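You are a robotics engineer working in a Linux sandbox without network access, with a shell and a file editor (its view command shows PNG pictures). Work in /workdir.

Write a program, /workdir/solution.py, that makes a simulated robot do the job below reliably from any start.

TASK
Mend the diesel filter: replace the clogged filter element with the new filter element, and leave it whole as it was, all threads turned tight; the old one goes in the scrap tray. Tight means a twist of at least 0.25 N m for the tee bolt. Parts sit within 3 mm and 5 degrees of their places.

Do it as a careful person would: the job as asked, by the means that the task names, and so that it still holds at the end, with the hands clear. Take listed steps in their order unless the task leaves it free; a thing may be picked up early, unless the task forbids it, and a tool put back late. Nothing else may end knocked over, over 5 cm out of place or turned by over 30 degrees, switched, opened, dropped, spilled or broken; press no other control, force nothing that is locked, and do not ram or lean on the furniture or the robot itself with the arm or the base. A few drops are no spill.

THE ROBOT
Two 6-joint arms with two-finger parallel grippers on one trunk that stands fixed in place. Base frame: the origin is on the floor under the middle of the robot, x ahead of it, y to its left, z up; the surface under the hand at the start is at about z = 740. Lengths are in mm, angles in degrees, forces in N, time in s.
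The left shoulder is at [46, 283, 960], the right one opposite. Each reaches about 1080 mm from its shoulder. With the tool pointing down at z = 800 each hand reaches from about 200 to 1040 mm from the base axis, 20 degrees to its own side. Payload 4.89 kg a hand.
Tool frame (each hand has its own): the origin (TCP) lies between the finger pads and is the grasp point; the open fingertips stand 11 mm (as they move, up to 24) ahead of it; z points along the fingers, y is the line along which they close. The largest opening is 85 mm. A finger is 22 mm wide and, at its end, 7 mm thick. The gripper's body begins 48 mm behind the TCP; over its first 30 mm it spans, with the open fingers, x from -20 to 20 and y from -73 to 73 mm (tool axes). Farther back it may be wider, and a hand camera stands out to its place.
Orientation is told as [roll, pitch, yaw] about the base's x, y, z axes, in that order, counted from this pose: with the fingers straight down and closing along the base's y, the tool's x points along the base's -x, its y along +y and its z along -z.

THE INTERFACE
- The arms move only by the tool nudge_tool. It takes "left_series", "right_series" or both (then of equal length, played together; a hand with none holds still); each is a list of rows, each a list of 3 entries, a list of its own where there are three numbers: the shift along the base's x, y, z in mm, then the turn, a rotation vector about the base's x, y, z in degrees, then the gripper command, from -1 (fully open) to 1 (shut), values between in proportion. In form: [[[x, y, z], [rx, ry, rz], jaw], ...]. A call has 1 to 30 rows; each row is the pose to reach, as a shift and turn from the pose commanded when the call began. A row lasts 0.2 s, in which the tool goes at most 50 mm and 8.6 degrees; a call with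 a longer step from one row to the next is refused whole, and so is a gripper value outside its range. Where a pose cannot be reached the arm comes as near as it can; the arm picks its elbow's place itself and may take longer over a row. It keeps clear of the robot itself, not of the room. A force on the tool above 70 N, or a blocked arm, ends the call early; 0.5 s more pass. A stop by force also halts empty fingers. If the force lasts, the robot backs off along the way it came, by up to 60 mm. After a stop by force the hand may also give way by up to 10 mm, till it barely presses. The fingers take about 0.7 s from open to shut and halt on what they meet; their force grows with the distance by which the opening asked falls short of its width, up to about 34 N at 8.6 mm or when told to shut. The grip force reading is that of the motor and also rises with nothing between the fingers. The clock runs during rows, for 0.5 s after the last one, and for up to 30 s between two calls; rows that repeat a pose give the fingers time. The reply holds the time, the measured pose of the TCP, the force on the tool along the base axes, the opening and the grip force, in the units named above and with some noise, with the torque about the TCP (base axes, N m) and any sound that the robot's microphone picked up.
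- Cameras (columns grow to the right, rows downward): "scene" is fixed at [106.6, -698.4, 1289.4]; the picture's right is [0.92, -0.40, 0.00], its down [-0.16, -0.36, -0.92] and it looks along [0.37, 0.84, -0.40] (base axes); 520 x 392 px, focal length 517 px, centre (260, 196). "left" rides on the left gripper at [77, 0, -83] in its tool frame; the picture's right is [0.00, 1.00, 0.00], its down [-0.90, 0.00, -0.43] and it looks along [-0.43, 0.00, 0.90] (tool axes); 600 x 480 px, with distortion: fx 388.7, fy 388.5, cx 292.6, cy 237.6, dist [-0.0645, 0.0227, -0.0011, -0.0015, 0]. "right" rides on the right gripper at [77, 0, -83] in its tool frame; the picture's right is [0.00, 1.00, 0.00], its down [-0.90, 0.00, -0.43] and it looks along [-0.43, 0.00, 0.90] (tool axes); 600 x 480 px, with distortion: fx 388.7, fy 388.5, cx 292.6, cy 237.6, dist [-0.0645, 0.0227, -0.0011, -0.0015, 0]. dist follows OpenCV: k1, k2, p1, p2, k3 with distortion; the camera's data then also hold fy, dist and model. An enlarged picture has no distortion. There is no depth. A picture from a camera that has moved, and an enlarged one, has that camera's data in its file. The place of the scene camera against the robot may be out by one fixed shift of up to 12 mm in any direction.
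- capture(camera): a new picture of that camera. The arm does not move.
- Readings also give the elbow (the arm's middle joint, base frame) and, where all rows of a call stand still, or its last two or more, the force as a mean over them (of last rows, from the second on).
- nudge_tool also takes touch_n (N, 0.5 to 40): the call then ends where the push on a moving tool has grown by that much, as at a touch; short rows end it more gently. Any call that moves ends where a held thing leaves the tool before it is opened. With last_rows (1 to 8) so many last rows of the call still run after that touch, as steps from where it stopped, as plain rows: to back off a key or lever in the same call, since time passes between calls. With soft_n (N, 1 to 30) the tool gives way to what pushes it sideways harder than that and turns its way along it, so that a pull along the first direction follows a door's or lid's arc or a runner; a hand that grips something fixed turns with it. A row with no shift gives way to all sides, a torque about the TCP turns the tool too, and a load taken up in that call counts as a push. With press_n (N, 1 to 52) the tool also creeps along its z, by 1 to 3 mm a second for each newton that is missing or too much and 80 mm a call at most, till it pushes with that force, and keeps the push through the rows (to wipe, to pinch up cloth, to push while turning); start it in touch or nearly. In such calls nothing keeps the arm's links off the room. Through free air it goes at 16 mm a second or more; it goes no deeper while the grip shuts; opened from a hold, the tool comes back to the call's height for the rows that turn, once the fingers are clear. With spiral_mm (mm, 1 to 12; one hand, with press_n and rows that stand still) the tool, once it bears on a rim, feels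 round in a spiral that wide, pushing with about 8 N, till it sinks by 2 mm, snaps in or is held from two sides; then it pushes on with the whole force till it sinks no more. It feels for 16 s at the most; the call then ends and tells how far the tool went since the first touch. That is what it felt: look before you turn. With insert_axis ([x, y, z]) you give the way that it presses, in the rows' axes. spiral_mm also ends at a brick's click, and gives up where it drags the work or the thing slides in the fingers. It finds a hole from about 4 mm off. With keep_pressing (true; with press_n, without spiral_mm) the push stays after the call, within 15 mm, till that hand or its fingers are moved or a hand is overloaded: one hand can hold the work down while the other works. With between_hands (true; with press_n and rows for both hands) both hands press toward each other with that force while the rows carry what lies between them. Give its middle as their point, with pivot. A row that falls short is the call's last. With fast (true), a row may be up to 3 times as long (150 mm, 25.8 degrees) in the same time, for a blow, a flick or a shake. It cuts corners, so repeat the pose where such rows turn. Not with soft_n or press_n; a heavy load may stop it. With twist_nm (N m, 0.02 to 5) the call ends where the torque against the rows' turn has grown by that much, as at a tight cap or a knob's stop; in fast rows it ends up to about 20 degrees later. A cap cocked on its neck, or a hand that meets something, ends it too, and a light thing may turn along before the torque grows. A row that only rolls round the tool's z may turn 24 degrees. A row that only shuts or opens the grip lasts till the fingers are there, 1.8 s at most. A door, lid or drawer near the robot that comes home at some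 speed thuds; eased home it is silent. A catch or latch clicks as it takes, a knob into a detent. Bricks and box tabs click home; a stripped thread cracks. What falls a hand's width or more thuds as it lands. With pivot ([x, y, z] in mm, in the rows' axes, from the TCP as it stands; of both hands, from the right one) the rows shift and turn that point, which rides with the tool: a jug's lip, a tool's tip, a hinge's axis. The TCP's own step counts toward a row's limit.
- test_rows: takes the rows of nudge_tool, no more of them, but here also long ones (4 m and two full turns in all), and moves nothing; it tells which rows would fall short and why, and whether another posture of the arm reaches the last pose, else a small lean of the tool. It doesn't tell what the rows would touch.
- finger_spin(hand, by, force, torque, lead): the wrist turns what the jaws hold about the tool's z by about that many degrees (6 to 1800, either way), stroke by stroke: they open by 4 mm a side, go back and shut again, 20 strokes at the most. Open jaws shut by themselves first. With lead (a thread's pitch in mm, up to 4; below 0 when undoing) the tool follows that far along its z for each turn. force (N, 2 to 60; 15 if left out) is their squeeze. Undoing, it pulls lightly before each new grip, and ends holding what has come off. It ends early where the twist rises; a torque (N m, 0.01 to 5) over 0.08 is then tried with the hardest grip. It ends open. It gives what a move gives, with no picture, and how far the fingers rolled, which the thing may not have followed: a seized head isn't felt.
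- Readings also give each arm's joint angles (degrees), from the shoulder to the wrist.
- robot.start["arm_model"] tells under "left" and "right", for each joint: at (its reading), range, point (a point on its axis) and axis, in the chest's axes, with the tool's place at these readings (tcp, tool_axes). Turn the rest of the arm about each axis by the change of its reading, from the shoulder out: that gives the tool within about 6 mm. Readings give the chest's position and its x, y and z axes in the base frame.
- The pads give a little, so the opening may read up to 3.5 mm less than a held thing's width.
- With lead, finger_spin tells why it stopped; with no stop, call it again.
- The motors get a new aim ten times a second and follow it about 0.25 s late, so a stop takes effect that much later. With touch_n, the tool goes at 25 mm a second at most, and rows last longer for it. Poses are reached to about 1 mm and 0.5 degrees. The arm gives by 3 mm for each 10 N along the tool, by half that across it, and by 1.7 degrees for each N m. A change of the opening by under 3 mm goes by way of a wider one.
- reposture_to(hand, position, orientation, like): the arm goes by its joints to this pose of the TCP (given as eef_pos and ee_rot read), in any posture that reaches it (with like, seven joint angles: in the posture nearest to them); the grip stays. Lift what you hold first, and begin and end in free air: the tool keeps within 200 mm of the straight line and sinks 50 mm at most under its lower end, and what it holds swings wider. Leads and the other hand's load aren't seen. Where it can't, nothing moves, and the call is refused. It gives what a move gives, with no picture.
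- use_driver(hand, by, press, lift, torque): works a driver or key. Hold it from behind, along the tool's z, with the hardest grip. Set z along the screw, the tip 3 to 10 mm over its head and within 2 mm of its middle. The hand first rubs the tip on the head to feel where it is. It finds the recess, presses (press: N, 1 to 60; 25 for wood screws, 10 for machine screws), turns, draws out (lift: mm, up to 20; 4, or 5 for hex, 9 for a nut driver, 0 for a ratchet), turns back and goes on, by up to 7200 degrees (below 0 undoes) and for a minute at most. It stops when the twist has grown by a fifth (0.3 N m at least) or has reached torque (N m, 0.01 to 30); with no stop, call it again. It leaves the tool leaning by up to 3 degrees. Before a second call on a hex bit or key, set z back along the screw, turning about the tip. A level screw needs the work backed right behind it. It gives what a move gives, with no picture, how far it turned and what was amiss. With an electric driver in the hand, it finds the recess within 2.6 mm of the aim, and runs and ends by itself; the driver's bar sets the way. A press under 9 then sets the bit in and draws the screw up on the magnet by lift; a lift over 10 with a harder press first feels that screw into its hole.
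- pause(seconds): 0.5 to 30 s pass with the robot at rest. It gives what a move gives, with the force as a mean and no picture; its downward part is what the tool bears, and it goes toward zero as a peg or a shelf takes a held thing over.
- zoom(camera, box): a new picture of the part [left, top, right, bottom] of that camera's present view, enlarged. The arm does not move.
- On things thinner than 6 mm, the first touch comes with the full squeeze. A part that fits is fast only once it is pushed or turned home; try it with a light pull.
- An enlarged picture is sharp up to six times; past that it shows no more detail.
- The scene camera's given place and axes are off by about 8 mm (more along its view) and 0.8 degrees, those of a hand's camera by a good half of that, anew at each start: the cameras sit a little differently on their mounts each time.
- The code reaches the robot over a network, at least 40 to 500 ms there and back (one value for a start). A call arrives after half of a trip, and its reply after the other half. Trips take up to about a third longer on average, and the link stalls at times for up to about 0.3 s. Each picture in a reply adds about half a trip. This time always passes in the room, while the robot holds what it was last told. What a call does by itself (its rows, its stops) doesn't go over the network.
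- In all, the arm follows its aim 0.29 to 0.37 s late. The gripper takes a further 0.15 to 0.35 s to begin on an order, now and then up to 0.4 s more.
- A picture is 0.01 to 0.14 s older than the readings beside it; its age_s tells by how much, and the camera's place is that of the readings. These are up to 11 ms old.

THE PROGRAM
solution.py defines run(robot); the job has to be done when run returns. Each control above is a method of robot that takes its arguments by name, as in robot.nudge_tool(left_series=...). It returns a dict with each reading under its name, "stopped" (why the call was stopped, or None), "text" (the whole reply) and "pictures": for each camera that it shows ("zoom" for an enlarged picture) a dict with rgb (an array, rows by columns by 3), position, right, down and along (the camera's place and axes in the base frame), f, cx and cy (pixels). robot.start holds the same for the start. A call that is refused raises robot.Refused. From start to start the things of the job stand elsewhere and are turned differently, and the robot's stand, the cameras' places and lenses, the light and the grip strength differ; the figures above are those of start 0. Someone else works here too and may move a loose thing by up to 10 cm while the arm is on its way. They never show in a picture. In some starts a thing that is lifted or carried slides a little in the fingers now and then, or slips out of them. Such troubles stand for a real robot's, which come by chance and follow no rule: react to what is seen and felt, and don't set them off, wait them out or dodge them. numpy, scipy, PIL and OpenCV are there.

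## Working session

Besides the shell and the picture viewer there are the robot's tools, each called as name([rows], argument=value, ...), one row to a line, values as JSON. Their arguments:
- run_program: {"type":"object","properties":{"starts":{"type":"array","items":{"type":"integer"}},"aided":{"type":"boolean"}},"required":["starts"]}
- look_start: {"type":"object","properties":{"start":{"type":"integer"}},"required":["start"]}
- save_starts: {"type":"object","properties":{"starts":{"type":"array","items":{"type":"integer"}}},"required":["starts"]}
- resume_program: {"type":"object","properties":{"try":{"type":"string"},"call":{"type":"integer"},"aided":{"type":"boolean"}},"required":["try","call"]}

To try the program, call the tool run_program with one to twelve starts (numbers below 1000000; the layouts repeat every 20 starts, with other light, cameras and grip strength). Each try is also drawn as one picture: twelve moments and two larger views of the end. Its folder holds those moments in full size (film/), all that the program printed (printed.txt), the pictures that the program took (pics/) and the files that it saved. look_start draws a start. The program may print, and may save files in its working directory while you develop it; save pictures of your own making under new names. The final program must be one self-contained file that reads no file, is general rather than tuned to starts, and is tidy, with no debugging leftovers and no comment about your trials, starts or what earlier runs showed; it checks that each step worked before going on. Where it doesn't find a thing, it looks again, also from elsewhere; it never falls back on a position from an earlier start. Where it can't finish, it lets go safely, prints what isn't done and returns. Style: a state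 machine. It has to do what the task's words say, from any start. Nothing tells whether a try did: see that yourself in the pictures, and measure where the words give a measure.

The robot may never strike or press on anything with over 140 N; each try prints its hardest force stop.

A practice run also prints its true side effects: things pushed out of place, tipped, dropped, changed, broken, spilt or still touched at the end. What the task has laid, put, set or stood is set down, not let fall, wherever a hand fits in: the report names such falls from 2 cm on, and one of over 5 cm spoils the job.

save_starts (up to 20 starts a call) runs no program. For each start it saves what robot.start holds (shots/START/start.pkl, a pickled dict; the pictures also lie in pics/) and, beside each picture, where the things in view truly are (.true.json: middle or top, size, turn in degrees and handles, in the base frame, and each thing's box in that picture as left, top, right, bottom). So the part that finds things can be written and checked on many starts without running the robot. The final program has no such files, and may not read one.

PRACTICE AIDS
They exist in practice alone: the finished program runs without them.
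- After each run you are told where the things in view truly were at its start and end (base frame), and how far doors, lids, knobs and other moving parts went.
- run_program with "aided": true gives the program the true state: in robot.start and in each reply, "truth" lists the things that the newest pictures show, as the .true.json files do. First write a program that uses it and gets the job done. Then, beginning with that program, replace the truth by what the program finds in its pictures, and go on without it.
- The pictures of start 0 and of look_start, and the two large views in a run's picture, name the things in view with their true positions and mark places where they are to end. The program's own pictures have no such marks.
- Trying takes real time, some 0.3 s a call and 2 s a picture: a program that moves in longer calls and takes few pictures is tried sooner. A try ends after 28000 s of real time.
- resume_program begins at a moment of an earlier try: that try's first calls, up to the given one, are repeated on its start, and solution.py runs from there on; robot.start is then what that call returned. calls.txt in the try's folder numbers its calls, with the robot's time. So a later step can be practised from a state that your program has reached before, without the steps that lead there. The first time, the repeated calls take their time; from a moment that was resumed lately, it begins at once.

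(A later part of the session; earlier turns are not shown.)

```bash
cd /workdir && ls src dev && wc -l src/* && cat dev/build.sh dev/wrap.py dev/sum.sh dev/ed.py
```

```text
dev:
base.py
build.sh
cam.py
clut.py
data.py
draw.py
ed.py
final_023.py
inj.sh
inject.py
lib.py
mont.py
mounts.pkl
mounts2.pkl
probe.py
slides.py
sum.sh
t_a.py
t_cal.py
t_cal2.py
t_col.py
t_hand.py
t_hb.py
t_held.py
t_load.py
t_prof.py
t_see.py
t_start.py
t_tray.py
wrap.py

src:
a_head.py
b_shapes.py
c_vision.py
d_arm.py
e_scene.py
f_hand.py
g_job.py
  103 src/a_head.py
  158 src/b_shapes.py
  250 src/c_vision.py
  138 src/d_arm.py
  187 src/e_scene.py
  227 src/f_hand.py
  323 src/g_job.py
 1386 total
#!/bin/bash
# no argument: the final program; otherwise the named dev files are appended
cd /workdir; cat src/*.py "$@" > solution.py; python -m pyflakes solution.py 2>/dev/null; python -c "import solution" && wc -l solution.py


# ======== practice wrapper: logs calls, fits and (when aided) the truth; never part of the final program
import json as _json, time as _time, pickle as _pickle, builtins as _b, traceback as _tb
_KEYS={'tee bolt':'bolt','filter lid':'lid','new filter element':'new element','clogged filter element':'clogged element','scrap tray':'tray'}
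_T={}; _S={'n':0,'pics':0,'job':None}
def _log(*a):
    with open('log.txt','a') as f: _b.print(*a,file=f)
def print(*a):
    _log('##',*a)
    if 'setback' in a[0] or 'one:' in a[0]: _b.print(*a)
def _r(v,k=1): return np.round(np.asarray(v,float),k).tolist()
class _Robot:
    def __init__(s,r): s.r=r; s.start=r.start; s.Refused=r.Refused; s.truth(r.start)
    def truth(s,r):
        ch=[]
        for o in r.get('truth',()):
            if o['name'] in _KEYS and 'centre' in o:
                k=_KEYS[o['name']]; v=(o['centre'],o['yaw'],o['tilt'])
                if _T.get(k)!=v: ch.append(f"{k[:4]}{[int(x) for x in v[0]]}y{v[1]:.0f}t{v[2]}")
                _T[k]=v
        return ' '.join(ch)
    def __getattr__(s,name):
        def call(**kw):
            if name=='nudge_tool' and '_inject' in globals(): kw=_inject(s.r,kw) or kw
            r=getattr(s.r,name)(**kw); _S['n']+=1; t=s.truth(r)
            if name=='nudge_tool' and 'left_series' in kw:
                o={k:v for k,v in kw.items() if 'series' not in k}
                _log(_S['n'],r['time'],len(kw['left_series']),o or '',r['left_eef_pos'],r['left_ee_rot'],'F',r.get('left_mean force',r['left_ft_force']),'T',r['left_wrist_torque'][2],'o',r['left_opening'],(r['stopped'] or '')[28:60],r.get('heard',''),t)
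            elif name=='capture': _S['pics']+=1; _log(_S['n'],'picture',_S['pics'],t)
            else: _log(_S['n'],name,r['text'][:100] if name=='test_rows' else '',t)
            return r
        return call
def _err(name,pose):
    c=carry(pose,(0,0,-29 if name=='bolt' else 12 if name=='tray' else 0))
    return f"{name} {_r(c)} tilt {tilt(pose):.1f} yaw {heading(pose[:3,0]):.0f}"+(f" err {_r(c-_T[name][0])} true tilt {_T[name][2]}" if name in _T else '')
def _after(cls,meth,f):
    old=getattr(cls,meth)
    def new(self,*a,**k):
        t=_time.process_time(); r=old(self,*a,**k); _log('   ',meth,f(self,r,*a),f'({_time.process_time()-t:.1f}s)'); return r
    new.__name__=meth; setattr(cls,meth,new)
_ft=fit_things; _last=[]; _last9=[]
def fit_things(*a,**k):
    r=_ft(*a,**k); _last.append(r); del _last[:-2]; _last9.append(r); del _last9[:-9]; return r
_sup=lambda: ' '.join(f'{f.support:.2f}/{f.shown:.2f}' for r in _last for f in r[1])
_after(Scene,'confirm',lambda s,r,name,*a:(_err(name,s.poses[name]) if r else name+' NOT THERE')+' '+_sup())
_after(Scene,'search',lambda s,r,name,*a:(_err(name,r[0].thing.pose)+f' {r[0].support:.2f}/{r[0].shown:.2f} '+str(_r([f.support for f in r[1:]],2)) if r else name+' NONE'))
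_after(Scene,'see_bolt_in_lid',lambda s,r,*a:(_err('bolt',s.poses['bolt']) if r else 'NOT THERE')+f" {max(f.support for r in _last9 for f in r[1]):.2f}")
_after(Hand,'_check_load',lambda s,r,name,*a:_err(name,s.arm.pose@s.load[name])+' '+_sup()+str([_r(x[0]) for x in _last]))
_after(Hand,'plan',lambda s,r,name,*a:f"{r.grip[:4]} pick {_r(bearing_of(s.pose_of(name)@r.grasp),0)} put {_r(bearing_of(r.target@r.grasp),0)} at {_r(r.target[:3,3])}")
_after(Job,'inspect',lambda s,r,*a:_err('lid',s.scene.poses['lid']))
_after(Job,'measure_filter',lambda s,r,*a:f"{r} {_r(_last[-1][0])} {_sup()} "+(_err('lid',s.scene.poses['lid']) if r else ''))
_views=[]; _look=Hand.look
def _look2(s):
    v=_look(s); _views.append(dict(n=_S['n'],pic=_S['pics'],tool=s.arm.pose,opening=s.arm.opening,true=dict(_T),poses=dict(s.scene.poses) if s.scene else {},load=dict(s.load))); return v
Hand.look=_look2
def run(robot):
    Job.MOST_SETBACKS=3
    job=_S['job']=Job(_Robot(robot))
    try: job.run()
    except Exception: _log(_tb.format_exc()); raise
    finally:
        _pickle.dump(dict(views=_views,mount=job.hand.mount,tone=job.hand.bench_tone,foot=job.scene and job.scene.foot,clutter=job.scene and job.scene.clutter and (job.scene.clutter[0].heights,job.scene.clutter[0].bare)),open('state.pkl','wb'))
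#!/bin/bash
# short account of a practice run
for r in "$@"; do echo "=== $r"; awk '/^!!/{print; getline; print "   ", substr($0,index($0," o "))} /^##|search|plan |Trace|Error/{print}' $r/log.txt | sed -n '/!!/,$p' | grep -v "## recover\|## survey\|## withdraw" | cut -c1-170; done
def sub(f,*pairs):
    p=[x for x in __import__('glob').glob('/workdir/src/*.py') if x.split('/')[-1].startswith(f)][0] if len(f)==1 else f
    s=open(p).read()
    for a,b in zip(pairs[::2],pairs[1::2]):
        if isinstance(a,tuple):
            i=s.index(a[0]); j=s.index(a[1],i) if a[1] else len(s); s=s[:i]+b+s[j:]
        else:
            assert s.count(a)==1,(s.count(a),a); s=s.replace(a,b)
    open(p,'w').write(s)
```

```bash
cd /workdir && cat src/a_head.py src/b_shapes.py src/c_vision.py
```

```text
"""Replaces the clogged element of the diesel filter, with the left hand.

The tee bolt is unscrewed, and the lid is set aside with the loose bolt hanging in it. The
clogged element goes to the scrap tray, the new one into the housing, the lid back on, and the
bolt is screwed down to a measured twist. Things are found by fitting their outlines to pictures
of the hand camera. Lengths are in mm, angles in degrees; a pose is a 4 x 4 matrix.
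"""
import heapq
from collections import Counter, namedtuple
from functools import lru_cache
from itertools import count, product

import cv2
import numpy as np
from scipy import ndimage
from scipy.spatial.transform import Rotation

X, Y, UP = np.eye(3)


# ---------------------------------------------------------------- geometry

def unit(v):
    v = np.asarray(v, float)
    return v / np.maximum(np.linalg.norm(v, axis=-1, keepdims=True), 1e-9)


def shift(x=0.0, y=0.0, z=0.0):
    pose = np.eye(4)
    pose[:3, 3] = x, y, z
    return pose


def turn(x=0.0, y=0.0, z=0.0):
    """The pose that turns by a rotation vector."""
    pose = np.eye(4)
    pose[:3, :3] = cv2.Rodrigues(np.radians([x, y, z]))[0]
    return pose


def inverse(pose):
    return np.linalg.inv(pose)


def carry(pose, points):
    """Points given in a pose's own axes, in the axes that the pose is given in."""
    return np.asarray(points, float) @ pose[:3, :3].T + pose[:3, 3]


def moved_to(pose, position):
    pose = pose.copy()
    pose[:3, 3] = position
    return pose


def at_height(pose, z):
    return moved_to(pose, [pose[0, 3], pose[1, 3], z])


def raised(pose, lift):
    return shift(z=lift) @ pose


def rotation_between(a, b):
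    return Rotation.from_matrix(b[:3, :3] @ a[:3, :3].T).as_rotvec(degrees=True)


def difference(a, b):
    """How unlike two poses are: mm and degrees together."""
    return np.linalg.norm(a[:3, 3] - b[:3, 3]) + np.linalg.norm(rotation_between(a, b))


def angle_between(a, b):
    return float(np.degrees(np.arccos(np.clip(unit(a) @ unit(b), -1, 1))))


def swing(a, b):
    """The shortest turn that takes direction a to direction b."""
    axis = np.cross(a, b)
    if np.linalg.norm(axis) < 1e-6:
        axis = np.cross(a, X if abs(a[0]) < 0.9 else Y)
    return turn(*unit(axis) * angle_between(a, b))


def tilt(pose):
    return angle_between(pose[:3, 2], UP)


def heading(v):
    return float(np.degrees(np.arctan2(v[1], v[0])))


def wrap(angle, period=360.0):
    return (angle + period / 2) % period - period / 2


def apart(a, b):
    """The distance between two poses, seen from above."""
    return float(np.linalg.norm(a[:2, 3] - b[:2, 3]))


def ramp(value, zero, one):
    return np.clip((value - zero) / (one - zero), 0, 1)


# ---------------------------------------------------------------- shapes

class Body:
    """A profile of (height, radius) corners, swept round an axis or round a rectangular core."""

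    CELL, RIM = 0.25, 8.0

    def __init__(self, profile, colour=None, core=(0, 0), pose=np.eye(4)):
        self.profile = np.array(profile, float)
        self.colour, self.core, self.pose = colour, np.array(core, float), pose
        self.sides = np.roll(self.profile, -1, axis=0) - self.profile
        self.normals = unit(self.sides[:, ::-1] * [-1, 1])
        self._make_distances()
        self._make_rings()

    def _make_distances(self):
        self.low = np.array([self.profile[:, 0].min() - self.RIM, -self.RIM])
        self.high = self.profile.max(axis=0) + self.RIM
        corners = np.where((self.profile == 0) & [False, True], -self.RIM, self.profile)
        solid = np.zeros(((self.high - self.low) / self.CELL).astype(int) + 2, np.uint8)
        cells = np.rint((corners - self.low) / self.CELL).astype(np.int32)
        cv2.fillPoly(solid, [cells[:, ::-1].copy()], 1)
        self.distances = self.CELL * (ndimage.distance_transform_edt(1 - solid)
                                      - ndimage.distance_transform_edt(solid))

    def _make_rings(self):
        points, outward, corner = [], [], []
        for i, (z, r) in enumerate(self.profile):
            if r == 0:
                continue
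            number = 4 * int(np.clip(r / 2, 4, 14))
            angles = (np.arange(number) + 0.5) * 2 * np.pi / number
            spokes = [(np.sign(n) * self.core, n) for n in np.c_[np.cos(angles), np.sin(angles)]]
            if self.core.any():
                spokes += [((n + t * n[::-1]) * self.core, n) for t in np.linspace(-1, 1, 14)
                           for n in np.array([[1, 0], [0, 1], [-1, 0], [0, -1]])]
            points += [[*(foot + r * n), z] for foot, n in spokes]
            outward += [[*n, 0] for _, n in spokes]
            corner += [i] * len(spokes)
        self.points, self.outward, self.corner = map(np.array, (points, outward, corner))
        sides = self.sides[self.corner]
        halfway = self.points + (sides[:, :1] * UP + sides[:, 1:] * self.outward) / 2
        self.skin = np.vstack([self.points, halfway[sides[:, 0] > 20]])
        self.bands = [self.points[(self.corner == i) | (self.corner == i + 1)] for i in sorted(set(corner))]

    def distance(self, points):
        """The signed distance of points, given in the body's axes, from its surface."""
        radius = np.linalg.norm(np.maximum(abs(points[..., :2]) - self.core, 0), axis=-1)
        place = np.stack([points[..., 2], radius], axis=-1)
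        near = np.clip(place, self.low, self.high)
        cell = np.rint((near - self.low) / self.CELL).astype(int)
        return self.distances[cell[..., 0], cell[..., 1]] + np.linalg.norm(place - near, axis=-1)

    def outline(self, eye):
        """Points on the contours that an eye would see, and the outward way at each."""
        sight = unit(eye - self.points)
        before, after = (n[:, :1] * UP + n[:, 1:] * self.outward
                         for n in (self.normals[self.corner - 1], self.normals[self.corner]))
        facing = [(n * sight).sum(axis=1) > 0 for n in (before, after)]
        convex = (self.normals[self.corner - 1] * self.sides[self.corner]).sum(axis=1) < 0
        contour = (facing[0] != facing[1]) & convex
        across = unit(np.cross(np.cross(UP, self.outward), sight))
        across *= np.where((across * (before + after)).sum(axis=1, keepdims=True) < 0, -1, 1)
        points, ways = [self.points[contour]], [across[contour]]
        reach, bearing = max(np.hypot(*eye[:2]), 1e-6), np.arctan2(eye[1], eye[0])
        for (z, r), (dz, dr) in zip(self.profile, self.sides):
            if dz > 8 and dr == 0 and r < reach and not self.core.any():
                heights = z + np.arange(2, dz - 1, 3.0)
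                for angle in bearing + np.arccos(r / reach) * np.array([-1, 1]):
                    way = np.tile([np.cos(angle), np.sin(angle), 0], (len(heights), 1))
                    points.append(r * way + heights[:, None] * UP)
                    ways.append(way)
        return np.vstack(points), np.vstack(ways)


class Thing(namedtuple("Thing", "shape pose")):
    """A shape, which is a tuple of bodies, at a pose."""

    def at(self, pose):
        return Thing(self.shape, pose)

    def distance(self, points):
        return np.min([body.distance(carry(inverse(self.pose @ body.pose), points))
                       for body in self.shape], axis=0)

    def points(self):
        """Points on the rims of its bodies, and more of them between."""
        return np.vstack([carry(self.pose @ body.pose, body.skin) for body in self.shape])


def element_shape(colour):
    return (Body([(-36, 9.3), (-36, 26), (-35, 27), (35, 27), (36, 26), (36, 9.3)], colour),)


# Elements and lid have their origin at half height, the bolt under its head with its bar
# along x. The housing, its board and the tray have theirs on the bench.
NEW, OLD = element_shape("gold"), element_shape("sooty")
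LID = (Body([(-36, 35), (-36, 38.5), (-32, 38.5), (-31, 37.3), (16, 37.3), (20, 32), (20, 17),
             (35, 17), (36, 15.7), (36, 5), (14, 5), (14, 35)], "blue"),)
BOLT = (Body([(0, 0), (0, 10.5), (22.5, 10.5), (24, 9.5), (24, 0)], "gold"),
        Body([(-27, 0), (-27, 4), (-26, 5), (26, 5), (27, 4), (27, 0)], "gold",
             pose=shift(z=16) @ turn(y=90)),
        Body([(-82, 0), (-82, 3), (-81, 4), (0, 4), (0, 0)], "steel"))
HOUSING = (Body([(35, 0), (35, 25), (72, 43.5), (108, 43.5), (108, 40), (104, 40), (104, 29),
                 (80, 29), (80, 7), (104, 7), (104, 0)]),
           Body([(103, 29), (103, 31), (104, 31), (104, 29)], "sooty"))
SOCKET = shift(-50, 65, 14)
FITTINGS = (Body([(-2, 0), (-2, 10), (38, 10), (38, 5.5), (0, 5.5), (0, 0)], "gold", pose=SOCKET),
            Body([(12, 0), (12, 2), (100, 2), (100, 0)], core=(0, 38), pose=shift(x=46)),
            *(Body([(43, 0), (43, 8), (67, 8), (67, 0)], pose=shift(z=90) @ turn(x=side))
              for side in (-90, 90)))
BOARD = (Body([(0, 0), (0, 2), (10.5, 2), (12, 0.5), (12, 0)], "solid", core=(68, 98)),)
TRAY = (Body([(0, 0), (0, 9), (24, 12), (25, 11), (24, 10), (4, 7), (4, 0)], "steel", core=(48, 48)),)

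HALF = 36.0                 # half the height of an element, and of the lid
SHANK = 82.0                # the length of the bolt's shank
ELEMENT_SEAT = 116.0        # the middle of a seated element, over the bench
LID_SEAT = 140.0            # the middle of the seated lid, over the bench
TRAY_FLOOR = 4.0
THREAD = 8.0                # the length of thread that the bolt is screwed in by
PITCH = 1.25
FULL_OPENING = 85.0


def fingertip(opening):
    """How far the fingertips stand ahead of the TCP."""
    return float(np.interp(opening, [0, 22, 34, 54, 75, 85], [24, 24, 23, 20.5, 15, 11]))


def finger_boxes(opening):
    """The fingers and their links as pairs of opposite corners in the tool's axes."""
    tip, gap = fingertip(opening), opening / 2
    boxes = []
    for side in (-1, 1):
        boxes += [((-11, side * gap, tip - 12), (11, side * (gap + 9), tip)),
                  ((-11, side * gap, tip - 38), (11, side * (gap + 15), tip - 12)),
                  ((-19, side * (gap + 1), -48), (19, side * (gap + 30), tip - 38))]
    return boxes


def filled(boxes, spacing):
    return np.array([point for box in boxes for point in
                     product(*(np.linspace(a, b, 2 + int(abs(b - a) / spacing)) for a, b in zip(*box)))])


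@lru_cache
def hand_points(opening):
    """Points that fill the fingers, the gripper's body and the camera, in the tool's axes."""
    reach = max(opening / 2 + 30, 50)
    body = [((-20, -reach, -78), (20, reach, -48)), ((-38, -38, -150), (38, 38, -78)),
            ((-56, -20, -120), (97, 20, -78))]
    return np.vstack([filled(finger_boxes(opening), 9), filled(body, 18)])


WRIST_LENGTH = 242.0
WRIST_POINTS = filled([((-45, -45, -45), (45, 45, 90)), ((50, -50, -45), (150, 185, 45))], 40)


# ---------------------------------------------------------------- pictures

def sample(image, pixels):
    """An image's values at (column, row) places; zero outside of it."""
    flat = pixels.reshape(-1, 2)[:, ::-1].T
    planes = [image] if image.ndim == 2 else cv2.split(image)
    values = np.stack([ndimage.map_coordinates(p, flat, order=1) for p in planes], axis=-1)
    return values.reshape(pixels.shape[:-1] + image.shape[2:])


class View:
    """One picture without distortion, with its camera and its colours relative to the bench's."""

    def __init__(self, picture, bench_tone=None):
        self.focal = np.array([picture["f"], picture.get("fy", picture["f"])], float)
        self.centre = np.array([picture["cx"], picture["cy"]], float)
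        matrix = np.diag([*self.focal, 1.0])
        matrix[:2, 2] = self.centre
        distortion = np.asarray(picture.get("dist", np.zeros(5)), float)
        rgb = cv2.undistort(np.asarray(picture["rgb"], np.float32), matrix, distortion)
        self.rgb = cv2.GaussianBlur(rgb, (0, 0), 0.7)
        self.told = shift(*picture["position"])
        axes = np.array([picture["right"], picture["down"], picture["along"]], float).T
        self.told[:3, :3] = Rotation.from_matrix(axes).as_matrix()
        self.pose = self.told
        self.clear = np.zeros(rgb.shape[:2], np.float32)
        self.clear[3:-3, 3:-3] = 1
        red, green, blue = cv2.split(np.log(cv2.GaussianBlur(rgb, (0, 0), 1.2) + 4))
        tones = np.stack([red - blue, 2 * green - red - blue, (red + green + blue) / 3], axis=-1)
        self.bench_tone = self._bench_tone(tones) if bench_tone is None else bench_tone
        self.colours = self._colours(tones - self.bench_tone)

    @staticmethod
    def _bench_tone(tones):
        """The bench is the greenest of the pale tones that fill much of a picture."""
        tones = cv2.blur(tones, (5, 5))[::3, ::3].reshape(-1, 3)
        tones = tones[(tones[:, 2] > np.log(55)) & (tones[:, 2] < np.log(245))]
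        counts, warm, green = np.histogram2d(tones[:, 0], tones[:, 1], (50, 50), ((-0.7, 0.55), (-0.15, 0.35)))
        counts = ndimage.gaussian_filter(counts, 1.2)
        peaks = np.argwhere((counts == ndimage.maximum_filter(counts, 5)) & (counts >= 0.2 * counts.max()))
        i, j = peaks[np.argmax(peaks[:, 1])]
        off = np.hypot((tones[:, 0] - warm[i:i + 2].mean()) / 2.5, tones[:, 1] - green[j:j + 2].mean())
        return np.median(tones[np.argsort(off)[:1500]], axis=0)

    def _colours(self, tones):
        warm, green, light = cv2.split(tones.astype(np.float32))
        glare = ramp(self.rgb[..., :2].min(axis=-1), 235, 250) * ramp(green - 0.55 * warm, -0.09, -0.05)
        bench = ramp(abs(green), 0.07, 0.04) * ramp(abs(warm), 0.2, 0.12) * ramp(light, -1.2, -0.9)
        mirroring = ramp(green, -0.16, -0.21) * ramp(warm, 0.2, 0.1) * ramp(light, -0.25, -0.45)
        shine = ramp(self.rgb.max(axis=-1), 245, 253) * ramp(light, 0.05, 0.15)
        return {
            "bench": bench,
            "solid": 1 - bench,
            "blue": np.maximum(ramp(warm, -0.1, -0.22) * ramp(green, -0.03, -0.1), 0.8 * mirroring),
            "gold": np.maximum(ramp(warm, 0.1, 0.25) * ramp(green, 0.03, 0.11), 0.7 * glare),
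            "sooty": (ramp(light + 1.1 * np.maximum(warm, 0), 0.05, -0.2) * ramp(warm, -0.15, 0.0)
                      * ramp(green + 0.08 * light, 0.0, -0.06) * ramp(light, -0.1, -0.3)),
            "steel": (np.maximum(ramp(green, -0.035, -0.065), shine) * ramp(abs(warm), 0.3, 0.18)
                      * ramp(light, -1.3, -0.9)),
        }

    @property
    def eye(self):
        return self.pose[:3, 3]

    def project(self, points):
        local = (points - self.eye) @ self.pose[:3, :3]
        return local[..., :2] / np.maximum(local[..., 2:], 5.0) * self.focal + self.centre

    def scale(self, point):
        """Pixels for each mm at a point."""
        return self.focal[0] / max((point - self.eye) @ self.pose[:3, 2], 30.0)

    def paint(self, image, points, value):
        corners = np.rint(np.clip(self.project(points), -3000, 3000) * 8).astype(np.int32)
        cv2.fillConvexPoly(image, cv2.convexHull(corners), value, shift=3)

    def paint_bodies(self, image, pose, bodies, value):
        for body in bodies:
            for band in body.bands:
                self.paint(image, carry(pose @ body.pose, band), value)

    def hide_fingers(self, tool, opening):
        for box in finger_boxes(opening):
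            spans = np.sort(box, axis=0) + [[-0.7], [0.7]]
            self.paint(self.clear, carry(tool, list(product(*spans.T))), 0)

    def bare_bench(self):
        """Where the bench shows; small patches of its colour are something else."""
        patches, _ = ndimage.label(cv2.blur(self.colours["bench"], (5, 5)) * self.clear > 0.5)
        large = np.bincount(patches.ravel()) > 0.04 * patches.size
        return (large[patches] & (patches > 0)).astype(np.float32)

    def sees(self, points, things):
        """Which points lie in the picture, hidden by neither the fingers nor one of the things."""
        seen = sample(self.clear, self.project(points)) > 0.99
        steps = np.r_[2, 4, 7, np.arange(10, 60, 5), np.arange(60, 220, 10)]
        rays = points[:, None] + unit(self.eye - points)[:, None] * steps[:, None]
        for thing in things:
            seen[seen] = thing.distance(rays[seen]).min(axis=1, initial=1) > -0.7
        return seen


# ---------------------------------------------------------------- fitting outlines

class Edges:
    """The edges of one thing in one view: where it should show them, and where they are found."""

    def __init__(self, view, thing, others, reach):
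        self.view = view
        bodies = [body for body in thing.shape if body.colour]
        covered = np.zeros_like(view.clear)
        for other in others:
            view.paint_bodies(covered, other.pose, [b for b in other.shape if b.colour == bodies[0].colour], -1)
        view.paint_bodies(covered, thing.pose, bodies, 1)
        pieces = []
        for body in bodies:
            points, ways = body.outline(carry(inverse(thing.pose @ body.pose), view.eye))
            pieces.append((carry(body.pose, points), carry(body.pose, points + ways), [body.colour] * len(points)))
        points, beside, colours = (np.concatenate(p) for p in zip(*pieces))
        pixels = view.project(carry(thing.pose, points))
        ways = unit(view.project(carry(thing.pose, beside)) - pixels)
        behind = sample(covered, pixels + 3 * ways)
        outer = abs(behind) < 0.5       # against neither the thing itself nor another of its colour
        seen = view.sees(carry(thing.pose, points), [thing, *others])
        seen &= sample(view.clear, pixels + 3 * ways) > 0.99
        self.all_outer = (behind < 0.5).sum()
        self.points, self.ways, self.outer = points[seen], ways[seen], outer[seen]
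        self.scale = view.scale(thing.pose[:3, 3])
        self._search(pixels[seen], colours[seen], max(2.5, reach * self.scale))

    def _search(self, pixels, colours, reach):
        """Looks across each edge for a sharp step that has the thing's colour on its inner side."""
        steps = np.arange(-int(reach) - 6, int(reach) + 7)
        lines = pixels[:, None] + self.ways[:, None] * steps[:, None]
        rgb = sample(self.view.rgb, lines)
        slope = np.linalg.norm(np.gradient(rgb, axis=1), axis=-1)
        sharp = slope / (slope + 2 + 0.04 * rgb.mean(axis=-1))
        own = np.zeros_like(slope)
        for colour in set(colours):
            own[colours == colour] = sample(self.view.colours[colour], lines[colours == colour])
        own = ndimage.uniform_filter1d(own, 3, axis=1)
        inner, beyond = np.roll(own, 3, axis=1), np.roll(own, -3, axis=1)
        likely = np.where(self.outer[:, None], (0.1 + inner) * (1.25 - beyond), 0.1 + np.maximum(inner, beyond))
        peak = (slope >= np.roll(slope, 1, axis=1)) & (slope >= np.roll(slope, -1, axis=1))
        merit = sharp * likely * peak * sample(self.view.clear, lines) * (abs(steps) <= reach)
        best = np.clip(np.argmax(merit * np.exp(-0.5 * (steps / reach) ** 2), axis=1), 1, len(steps) - 2)
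        rows = np.arange(len(best))
        left, top, right = (slope[rows, best + k] for k in (-1, 0, 1))
        self.off = steps[best] + np.clip(0.5 * (right - left) / np.maximum(2 * top - left - right, 1e-3), -1, 1)
        self.found = pixels + self.ways * self.off[:, None]
        self.merit = np.minimum(merit[rows, best], 1.0)

    def misses(self, pose):
        return ((self.view.project(carry(pose, self.points)) - self.found) * self.ways).sum(axis=1)

    def hits(self):
        """How many points of the outer edge are where they should be."""
        near = abs(self.off) < 1.0 + 0.7 * self.scale
        return float((near * ramp(self.merit, 0.15, 0.45))[self.outer].sum())


Fit = namedtuple("Fit", "thing support shown")
COARSE, FINE = (14, 10, 7, 5), (3, 2, 1.2, 1.2)     # how far edges are looked for, round by round
LIKELY, SURE = 0.33, 0.6                            # shares of an outline that the pictures bear out


def fit_things(model, spread, views, others=(), reaches=COARSE + FINE):
    """Fits the numbers x of model(x), a list of things, to the views; spread is how far each may stray.

    Gives x, and for each thing the share of its visible outline that the pictures bear out and
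    the share of its outline that is visible."""
    spread = np.asarray(spread, float)
    x, free = np.zeros(len(spread)), np.flatnonzero(spread)

    def edges_of(things, reach):
        return [[Edges(view, thing, [*things[:i], *things[i + 1:], *others], reach) for view in views]
                for i, thing in enumerate(things)]

    def misses(x, edges):
        return np.concatenate([e.misses(thing.pose) for thing, row in zip(model(x), edges) for e in row])

    for reach in reaches:
        edges = edges_of(model(x), reach)
        flat = [e for row in edges for e in row]
        merit = np.concatenate([e.merit * np.where(e.outer, 1, 0.7 if reach < 4 else 0.2) for e in flat])
        slack = np.concatenate([np.full(len(e.off), max(0.5, 0.3 * reach * e.scale)) for e in flat])
        miss = misses(x, edges)
        slopes = np.stack([(misses(x + 0.01 * np.eye(len(x))[i], edges) - miss) / 0.01 for i in free], axis=1)
        step = np.zeros(len(free))
        for widen in (3, 2, 1, 1, 1):
            weight = merit / (slack ** 2 + ((miss + slopes @ step) / widen) ** 2)
            normal = slopes.T @ (slopes * weight[:, None]) + np.diag(spread[free] ** -2)
            step = -np.linalg.solve(normal, slopes.T @ (weight * miss) + x[free] / spread[free] ** 2)
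        x[free] += step
    things, fits = model(x), []
    for thing, row in zip(things, edges_of(things, 2.5)):
        shown = sum(e.outer.sum() for e in row)
        fits.append(Fit(thing, sum(e.hits() for e in row) / max(shown, 12),
                        shown / max(sum(e.all_outer for e in row), 1)))
    return x, fits


def nudged(pose, x):
    """A pose shifted by x[:3] and turned in its place by x[3:], in the base's axes."""
    return moved_to(turn(*x[3:6]) @ pose, pose[:3, 3] + x[:3])


def fit_thing(thing, spread, views, others=(), reaches=COARSE + FINE):
    return fit_things(lambda x: [thing.at(nudged(thing.pose, x))], spread, views, others, reaches)[1][0]


def lumpiness(views, colour, radius, places):
    """How much each place looks like the middle of a lump of one colour and of about this radius."""
    angles = np.arange(8) * np.pi / 4
    total, weights = 0.0, 0.0
    for view in views:
        sight = unit(places - view.eye)
        across = unit(np.cross(sight, view.pose[:3, 0]))
        ring = (np.cos(angles)[:, None] * across[..., None, :]
                + np.sin(angles)[:, None] * np.cross(sight, across)[..., None, :])
        image = cv2.blur(view.colours[colour] * view.clear, (7, 7))
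        rings = [view.project(places[..., None, :] + k * radius * ring) for k in (0.45, 0.85, 1.7)]
        core, edge, beyond = (sample(image, pixels).mean(axis=-1) for pixels in rings)
        on_bench = sample(view.colours["bench"], rings[2]).mean(axis=-1)
        seen = sample(view.clear, view.project(places))
        total += seen * (0.4 * core + 0.6 * edge - 0.7 * beyond) * (1 + 0.5 * on_bench)
        weights += seen
    return total / (weights + 0.2)


def lumps(views, colour, radius, heights, middle, span):
    """The likely places for such a lump within a span of some point, best first."""
    steps = np.arange(-span, span + 1, 5.0)
    grid = np.stack(np.meshgrid(middle[0] + steps, middle[1] + steps, heights, indexing="ij"), axis=-1)
    score = np.dstack([lumpiness(views, colour, radius, grid[:, :, i]) for i in range(len(heights))])
    score = ndimage.gaussian_filter(score, (1, 1, 0))
    peaks = (score == ndimage.maximum_filter(score, (7, 7, 9))) & (score > 0.2)
    return grid[peaks][np.argsort(-score[peaks])]


def bar_heading(views, pose):
    """The turn about its own axis that lays the bar of a bolt at this pose on the brass in the views."""
    angles = np.arange(-90, 90, 3.0)
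    bar = [(x, y, 16) for x in (-25, -21, -17, 17, 21, 25) for y in (-3, 0, 3)]
    points = np.array([carry(pose @ turn(z=angle), bar) for angle in angles])
    brass = sum(sample(view.colours["gold"] * view.clear, view.project(points)).mean(axis=1) for view in views)
    return angles[np.argmax(ndimage.gaussian_filter1d(brass, 2, mode="wrap"))]
```

```bash
cd /workdir && cat src/d_arm.py src/e_scene.py
```

```text
# ---------------------------------------------------------------- the arm

DOWN = np.diag([-1.0, 1.0, -1.0, 1.0])
FREE, LOADED, GENTLE = 40.0, 20.0, 3.0      # mm for each row
TOUCH, TUG, PRESS = 4.0, 9.0, 12.0          # N


class Setback(Exception):
    """A step did not work out."""


def pointing_down(position, yaw=0.0, lean=(0, 0)):
    return shift(*position) @ turn(*lean) @ turn(z=yaw) @ DOWN


def bearing_of(tool):
    """The yaw and the lean that pointing_down takes; the yaw is counted as the wrist reaches it."""
    lean = swing(-UP, tool[:3, 2])
    yaw = wrap(heading(-(lean.T @ tool)[:3, 0]) + 30) - 30
    return np.array([yaw, *rotation_between(np.eye(4), lean)[:2]])


def line(start, goal, step):
    """Tool poses from start to goal that gather and lose speed gradually."""
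    first, last = (np.r_[tool[:3, 3], bearing_of(tool)] for tool in (start, goal))
    change = last - first
    rows = np.arange(3 + int(max(np.linalg.norm(change[:3]) / step, abs(change[3:]).sum() / 8)))
    pace = np.minimum(np.minimum(rows, rows[::-1]) + 1, 3)
    return [pointing_down(x[:3], x[3], x[4:]) for x in first + np.outer(pace.cumsum() / pace.sum(), change)]


class Arm:
    """One arm with its gripper and its latest readings."""

    def __init__(self, robot, side):
        self.robot, self.side, self.reply = robot, side, robot.start
        self.shoulder = np.array(robot.start["arm_model"][side]["point"][1]) + robot.start["chest position"]
        self.aim = self.pose            # the pose last commanded
        self.jaw = -1.0
        self.held_width = None

    @property
    def pose(self):
        pose = shift(*self.reply[f"{self.side}_eef_pos"])
        pose[:3, :3] = Rotation.from_euler("xyz", self.reply[f"{self.side}_ee_rot"], degrees=True).as_matrix()
        return pose @ DOWN

    @property
    def opening(self):
        return self.reply[f"{self.side}_opening"]

    @property
    def pull(self):
        """The downward force on the tool."""
        return -self.reply.get(f"{self.side}_mean force", self.reply[f"{self.side}_ft_force"])[2]

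    def _rows(self, poses):
        rows, before = [], np.zeros(3)
        for pose in poses:
            rotation = rotation_between(self.aim, pose)
            if np.linalg.norm(rotation - before) > 180:
                rotation -= 360 * unit(rotation)
            rows.append([(pose[:3, 3] - self.aim[:3, 3]).tolist(), rotation.tolist(), self.jaw])
            before = rotation
        return {f"{self.side}_series": rows}

    def _play(self, poses, **options):
        """Moves through the poses. Gives the reason if one of the options ended that early."""
        for i in range(0, len(poses), 30):
            self.reply = self.robot.nudge_tool(**self._rows(poses[i:i + 30]), **options)
            stopped = self.reply["stopped"] or ""
            self.aim = self.pose if stopped or "press_n" in options else poses[:i + 30][-1]
            if self.held_width and ("left the tool" in stopped or self.opening < self.held_width - 5):
                self.held_width = None
                raise Setback("the part slipped out of the fingers")
            if stopped and options:
                return stopped
            if stopped or difference(self.pose, self.aim) > 12:
                self.aim = self.pose
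                raise Setback(stopped or "the arm fell short of its aim")
        return ""

    def can_follow(self, corners):
        corners = [self.aim, *corners]
        poses = [pose for a, b in zip(corners, corners[1:]) for pose in line(a, b, 100)[::-6][::-1]]
        return "short" not in self.robot.test_rows(**self._rows(poses))["text"]

    def go(self, goal, step=FREE):
        if difference(self.aim, goal) > 0.8:
            self._play([*line(self.aim, goal, step), goal])
            miss = np.r_[self.pose[:3, 3] - goal[:3, 3], rotation_between(goal, self.pose)]
            self.aim = nudged(goal, 0.2 * miss)

    def feel(self, goal, force=TOUCH):
        """Goes slowly toward a pose; tells whether something held the hand back."""
        return bool(self._play([*line(self.aim, goal, GENTLE), goal], touch_n=force))

    def press_home(self, reach):
        """Feels round for the way down from where the held part bears, and pushes it there."""
        self._play([self.aim] * 2, press_n=PRESS, spiral_mm=reach, insert_axis=[0, 0, -1])

    def roll(self, yaw, lift, step=22.5, first=0.0, **options):
        """Turns the upright hand to a yaw, rising by first before that and by lift meanwhile. Tells
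        whether a twist ended it."""
        angle = yaw - bearing_of(self.aim)[0]
        shares = [0, 0] * bool(first) + [*np.linspace(0, 1, 2 + int(abs(angle) / step))[1:], 1, 1]
        poses = [raised(self.aim @ turn(z=-share * angle), first + share * lift) for share in shares]
        return "torque" in self._play(poses, **options)

    def wait(self, seconds):
        self.reply = self.robot.pause(seconds=seconds)

    def open(self, opening=FULL_OPENING):
        self.held_width = None
        jaw = 1 - 2 * opening / FULL_OPENING
        if jaw != self.jaw:
            self.jaw = jaw
            self._play([self.aim])

    def holds(self, width):
        """Whether the shut fingers have something of that width between them."""
        if self.jaw == 1 and width - 4.5 < self.opening < width + 4:
            self.held_width = self.opening
        return self.held_width is not None

    def grip(self, width):
        self.jaw = 1.0
        self._play([self.aim] * 2)
        return self.holds(width)

    def bulk(self, tool, opening):
        """Points that fill the hand and the wrist at a tool pose."""
        wrist = carry(tool, (0, 0, -WRIST_LENGTH))
        elbow_axis = unit(np.cross(UP, wrist - self.shoulder))
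        axes = np.array([unit(np.cross(elbow_axis, tool[:3, 2])), elbow_axis, tool[:3, 2]])
        return np.vstack([carry(tool, hand_points(round(opening))), wrist + WRIST_POINTS @ axes])


# ---------------------------------------------------------------- the scene

SHAPES = {"lid": LID, "bolt": BOLT, "tray": TRAY, "clogged element": OLD, "new element": NEW}
SEATS = {"lid": LID_SEAT, "bolt": LID_SEAT + HALF, "clogged element": ELEMENT_SEAT, "new element": ELEMENT_SEAT}
RADII = {"lid": 36, "bolt": 13, "tray": 52, "clogged element": 28, "new element": 28}


def attitudes(tilts, yaws):
    return [np.eye(4)] + [turn(z=yaw) @ turn(y=lean) for lean, yaw in product(tilts, yaws)]


# The ways in which each thing may stand or lie, counted from the middle of its coloured lump.
ATTITUDES = {"lid": attitudes((90, 130), range(0, 360, 45)),
             "bolt": [a @ turn(z=90) @ shift(z=-14) for a in attitudes((90,), range(0, 360, 24))],
             "tray": attitudes((0,), (-30, 30)),
             "clogged element": attitudes((90,), range(0, 180, 45)),
             "new element": attitudes((90,), range(0, 180, 45))}


class Clutter:
    """The room taken by what has no model: all that no view has seen bare bench through."""

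    CELL, SPAN, TALL, WALL = 6.0, np.array([330, 480, 0]), 100.0, 280.0

    def __init__(self, views, foot, known):
        self.low = foot[:3, 3] - self.SPAN
        size = ((2 * self.SPAN + (self.WALL + 40) * UP) / self.CELL).astype(int)
        cells = self.low + self.CELL * np.stack(np.indices(size), axis=-1)
        near = cells[:, :, :int(self.TALL / self.CELL)]
        free = np.any([sample(view.bare_bench(), view.project(near)) > 0.5 for view in views], axis=0)
        heights = np.where(free.any(axis=2), self.CELL * free.argmax(axis=2), self.TALL)
        heights[np.any([thing.distance(near).min(axis=2) < 18 for thing in known], axis=0)] = 0
        heights = ndimage.grey_opening(heights, 3)
        patches, _ = ndimage.label(ndimage.binary_opening(heights <= self.CELL, iterations=2))
        self.bare = patches == 1 + np.argmax(np.bincount(patches.ravel(), minlength=2)[1:])
        self.places = cells[:, :, 0]
        ahead = self.places[..., 0]
        back = ndimage.maximum_filter1d(np.where(self.bare, ahead, foot[0, 3]).max(axis=0), 5)
        self.front = np.median(np.where(self.bare, ahead, foot[0, 3]).min(axis=0))
        self.heights = np.maximum(heights * (ahead > self.front), np.minimum(1.5 * (ahead - back), self.WALL))
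        taken = cells[..., 2] - self.low[2] < np.where(self.bare, 0, self.heights)[..., None]
        self.distances = self.CELL * (ndimage.distance_transform_edt(~taken) - ndimage.distance_transform_edt(taken))

    def distance(self, points):
        cells = np.moveaxis((points - self.low) / self.CELL, -1, 0)
        return ndimage.map_coordinates(self.distances, cells, order=1, mode="nearest")


class Scene:
    """Where the filter stands, and where each loose thing was last seen."""

    def __init__(self, foot):
        self.foot, self.level = foot, foot[2, 3]
        self.fixtures = [Thing(shape, foot) for shape in (HOUSING, FITTINGS, BOARD)]
        self.socket = raised(foot @ SOCKET, SHANK)
        self.poses = {}
        self.clutter = []

    def things(self, without=()):
        return self.fixtures + [Thing(SHAPES[name], pose) for name, pose in self.poses.items() if name not in without]

    def seat(self, name):
        return raised(self.foot, SEATS[name])

    def seated(self, name):
        pose = self.poses.get(name)
        return pose is not None and np.linalg.norm(pose[:3, 3] - self.seat(name)[:3, 3]) < 3 and tilt(pose) < 4

    def in_tray(self, name):
        x, y, z = carry(inverse(self.poses["tray"]), self.poses[name][:3, 3])
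        return max(abs(x), abs(y)) < 36 and z < TRAY_FLOOR + HALF + 4

    def bolt_in_lid(self):
        if "bolt" not in self.poses or "lid" not in self.poses:
            return False
        x, y, z = carry(inverse(self.poses["bolt"]) @ self.poses["lid"], HALF * UP)
        return np.hypot(x, y) < 8 and -SHANK < z < 6

    def with_riders(self, name):
        """The things that are carried when this one is."""
        return [name, "bolt"] if name == "lid" and self.bolt_in_lid() else [name]

    def risk(self, points, without=()):
        """A measure of how closely points come to the bench and to things; infinite where they meet one."""
        gaps = [points[:, 2].min() - self.level] + [thing.distance(points).min() for thing in self.things(without)]
        if min(gaps) < 1.5:
            return np.inf
        return np.exp(-np.array(gaps + [c.distance(points).min() for c in self.clutter]) / 8).sum()

    def headroom(self, points):
        """How far points have to be raised to be well clear of everything."""
        obstacles = self.things() + self.clutter
        for lift in np.arange(0, 300, 6.0) + max(self.level + 14 - points[:, 2].min(), 0):
            low = points[points[:, 2] + lift < self.level + Clutter.WALL + 15] + lift * UP
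            if all(obstacle.distance(low).min(initial=99) > 14 for obstacle in obstacles):
                break
        return lift

    def free_place(self, name):
        """A place near the filter with room all round it, away from the bench's front edge."""
        clutter = self.clutter[0]
        room = clutter.CELL * ndimage.distance_transform_edt(clutter.bare)
        for thing in self.things(self.with_riders(name)):
            room = np.minimum(room, thing.distance(clutter.places + 10 * UP))
        offsets = clutter.places - self.foot[:3, 3]
        merit = np.minimum(room, 75) - 0.1 * np.linalg.norm(offsets, axis=-1) + 0.2 * np.minimum(offsets[..., 0], 0)
        return shift(*clutter.places.reshape(-1, 3)[np.argmax(merit)])

    def confirm(self, name, views, least=LIKELY):
        """Looks for a thing where it is thought to be; it is forgotten if it is not there."""
        if name not in self.poses:
            return False
        thing, others = Thing(SHAPES[name], self.poses.pop(name)), self.things()
        spin = 5 * (tilt(thing.pose) > 4 or name in ("tray", "bolt"))
        near, far = (fit_thing(thing, (reaches[0], reaches[0], 0, 0, 0, spin), views, others, reaches)
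                     for reaches in (FINE, COARSE + FINE))
        fit = far if far.support > max(near.support + 0.1, SURE) else near
        if fit.support > least:
            self.poses[name] = fit.thing.pose
        return name in self.poses

    def see_bolt_in_lid(self, views):
        """Looks for the bolt in the lid's hole, however far it stands out and however it is turned."""
        if self.bolt_in_lid():
            del self.poses["bolt"]
        fits = []
        for out in np.arange(0, SHANK, 10):
            pose = self.poses["lid"] @ shift(z=HALF + out)
            pose = pose @ turn(z=bar_heading(views, pose))
            fits += fit_things(lambda x: [Thing(BOLT, pose @ shift(*x[:3]) @ turn(z=x[3]))],
                               (out / 30, out / 30, 5, 10), views, self.things(["bolt"]), (5,) + FINE)[1]
        best = max(fits, key=self.merit)
        if best.support > 0.45:
            self.poses["bolt"] = best.thing.pose
        return self.bolt_in_lid()

    def search(self, name, views, middle, span, hints=()):
        """The likely fits of a thing, in any attitude, within a span of some point, best first."""
        shape, others = SHAPES[name], self.things([name])
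        spread = (15, 15, 0, 0, 0, 15) if name == "tray" else (15, 15, 15, 20, 20, 20)
        groups = [[shift(*spot) @ attitude for attitude in ATTITUDES[name]]
                  for spot in self._spots(name, views, middle, span)[:5]]
        groups += [[pose] for pose in (*hints, *self._holders(name, views))]
        fits = []
        for guesses in groups:
            rough = [fit_thing(Thing(shape, guess), spread, views, others, COARSE + FINE[:2]) for guess in guesses]
            fits.append(fit_thing(max(rough, key=self.merit).thing, spread, views, others, FINE))
        return sorted((fit for fit in fits if self.merit(fit) > LIKELY), key=self.merit, reverse=True)

    def merit(self, fit):
        """A fit's support, less if little of the thing shows or if it is sunk into something."""
        points = fit.thing.points()
        gap = min(points[:, 2].min() - self.level,
                  *(other.distance(points).min() for other in self.things() if other.shape is not fit.thing.shape))
        return fit.support * ramp(fit.shown, 0, 0.4) * ramp(gap, -12, -5)

    def _holders(self, name, views):
        """The poses in which the filter itself would hold a thing."""
        if name == "bolt":
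            return [self.socket @ turn(z=bar_heading(views, self.socket))]
        return [self.seat(name)] if name in SEATS else []

    def _spots(self, name, views, middle, span):
        """The lumps of a thing's colour; those in the clutter or in mid-air come last."""
        heights = [0] if name == "tray" else np.arange(min(RADII[name], 27), 200, 10)
        spots = lumps(views, SHAPES[name][0].colour, RADII[name], self.level + np.array(heights), middle, span)
        offsets = spots - self.foot[:3, 3]
        unlikely = (offsets[:, 2] > 80) & (np.linalg.norm(offsets[:, :2], axis=1) > 70)
        for clutter in self.clutter:
            unlikely |= (clutter.distance(spots) < 12) | (spots[:, 0] < clutter.front)
        return spots[np.argsort(unlikely, kind="stable")]

    def note(self, name, pose):
        """Keeps a pose. What is nearly seated, upright or on the bench is taken to be so, and a round
        part's y axis is laid level."""
        if "element" in name and tilt(pose) > 90:
            pose = pose @ turn(y=180)
        if name in SEATS and np.linalg.norm(pose[:3, 3] - self.seat(name)[:3, 3]) < 3 and tilt(pose) < 6:
            pose = moved_to(turn(z=heading(pose[:3, 0])), self.seat(name)[:3, 3])
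        elif tilt(pose) < 4:
            pose = shift(*pose[:3, 3]) @ turn(z=heading(pose[:3, 0]))
        elif name != "bolt":
            pose = shift(*pose[:3, 3]) @ turn(z=heading(pose[:3, 2])) @ turn(y=tilt(pose))
        gap = Thing(SHAPES[name], pose).points()[:, 2].min() - self.level
        self.poses[name] = raised(pose, -gap) if gap < 3 else pose
```

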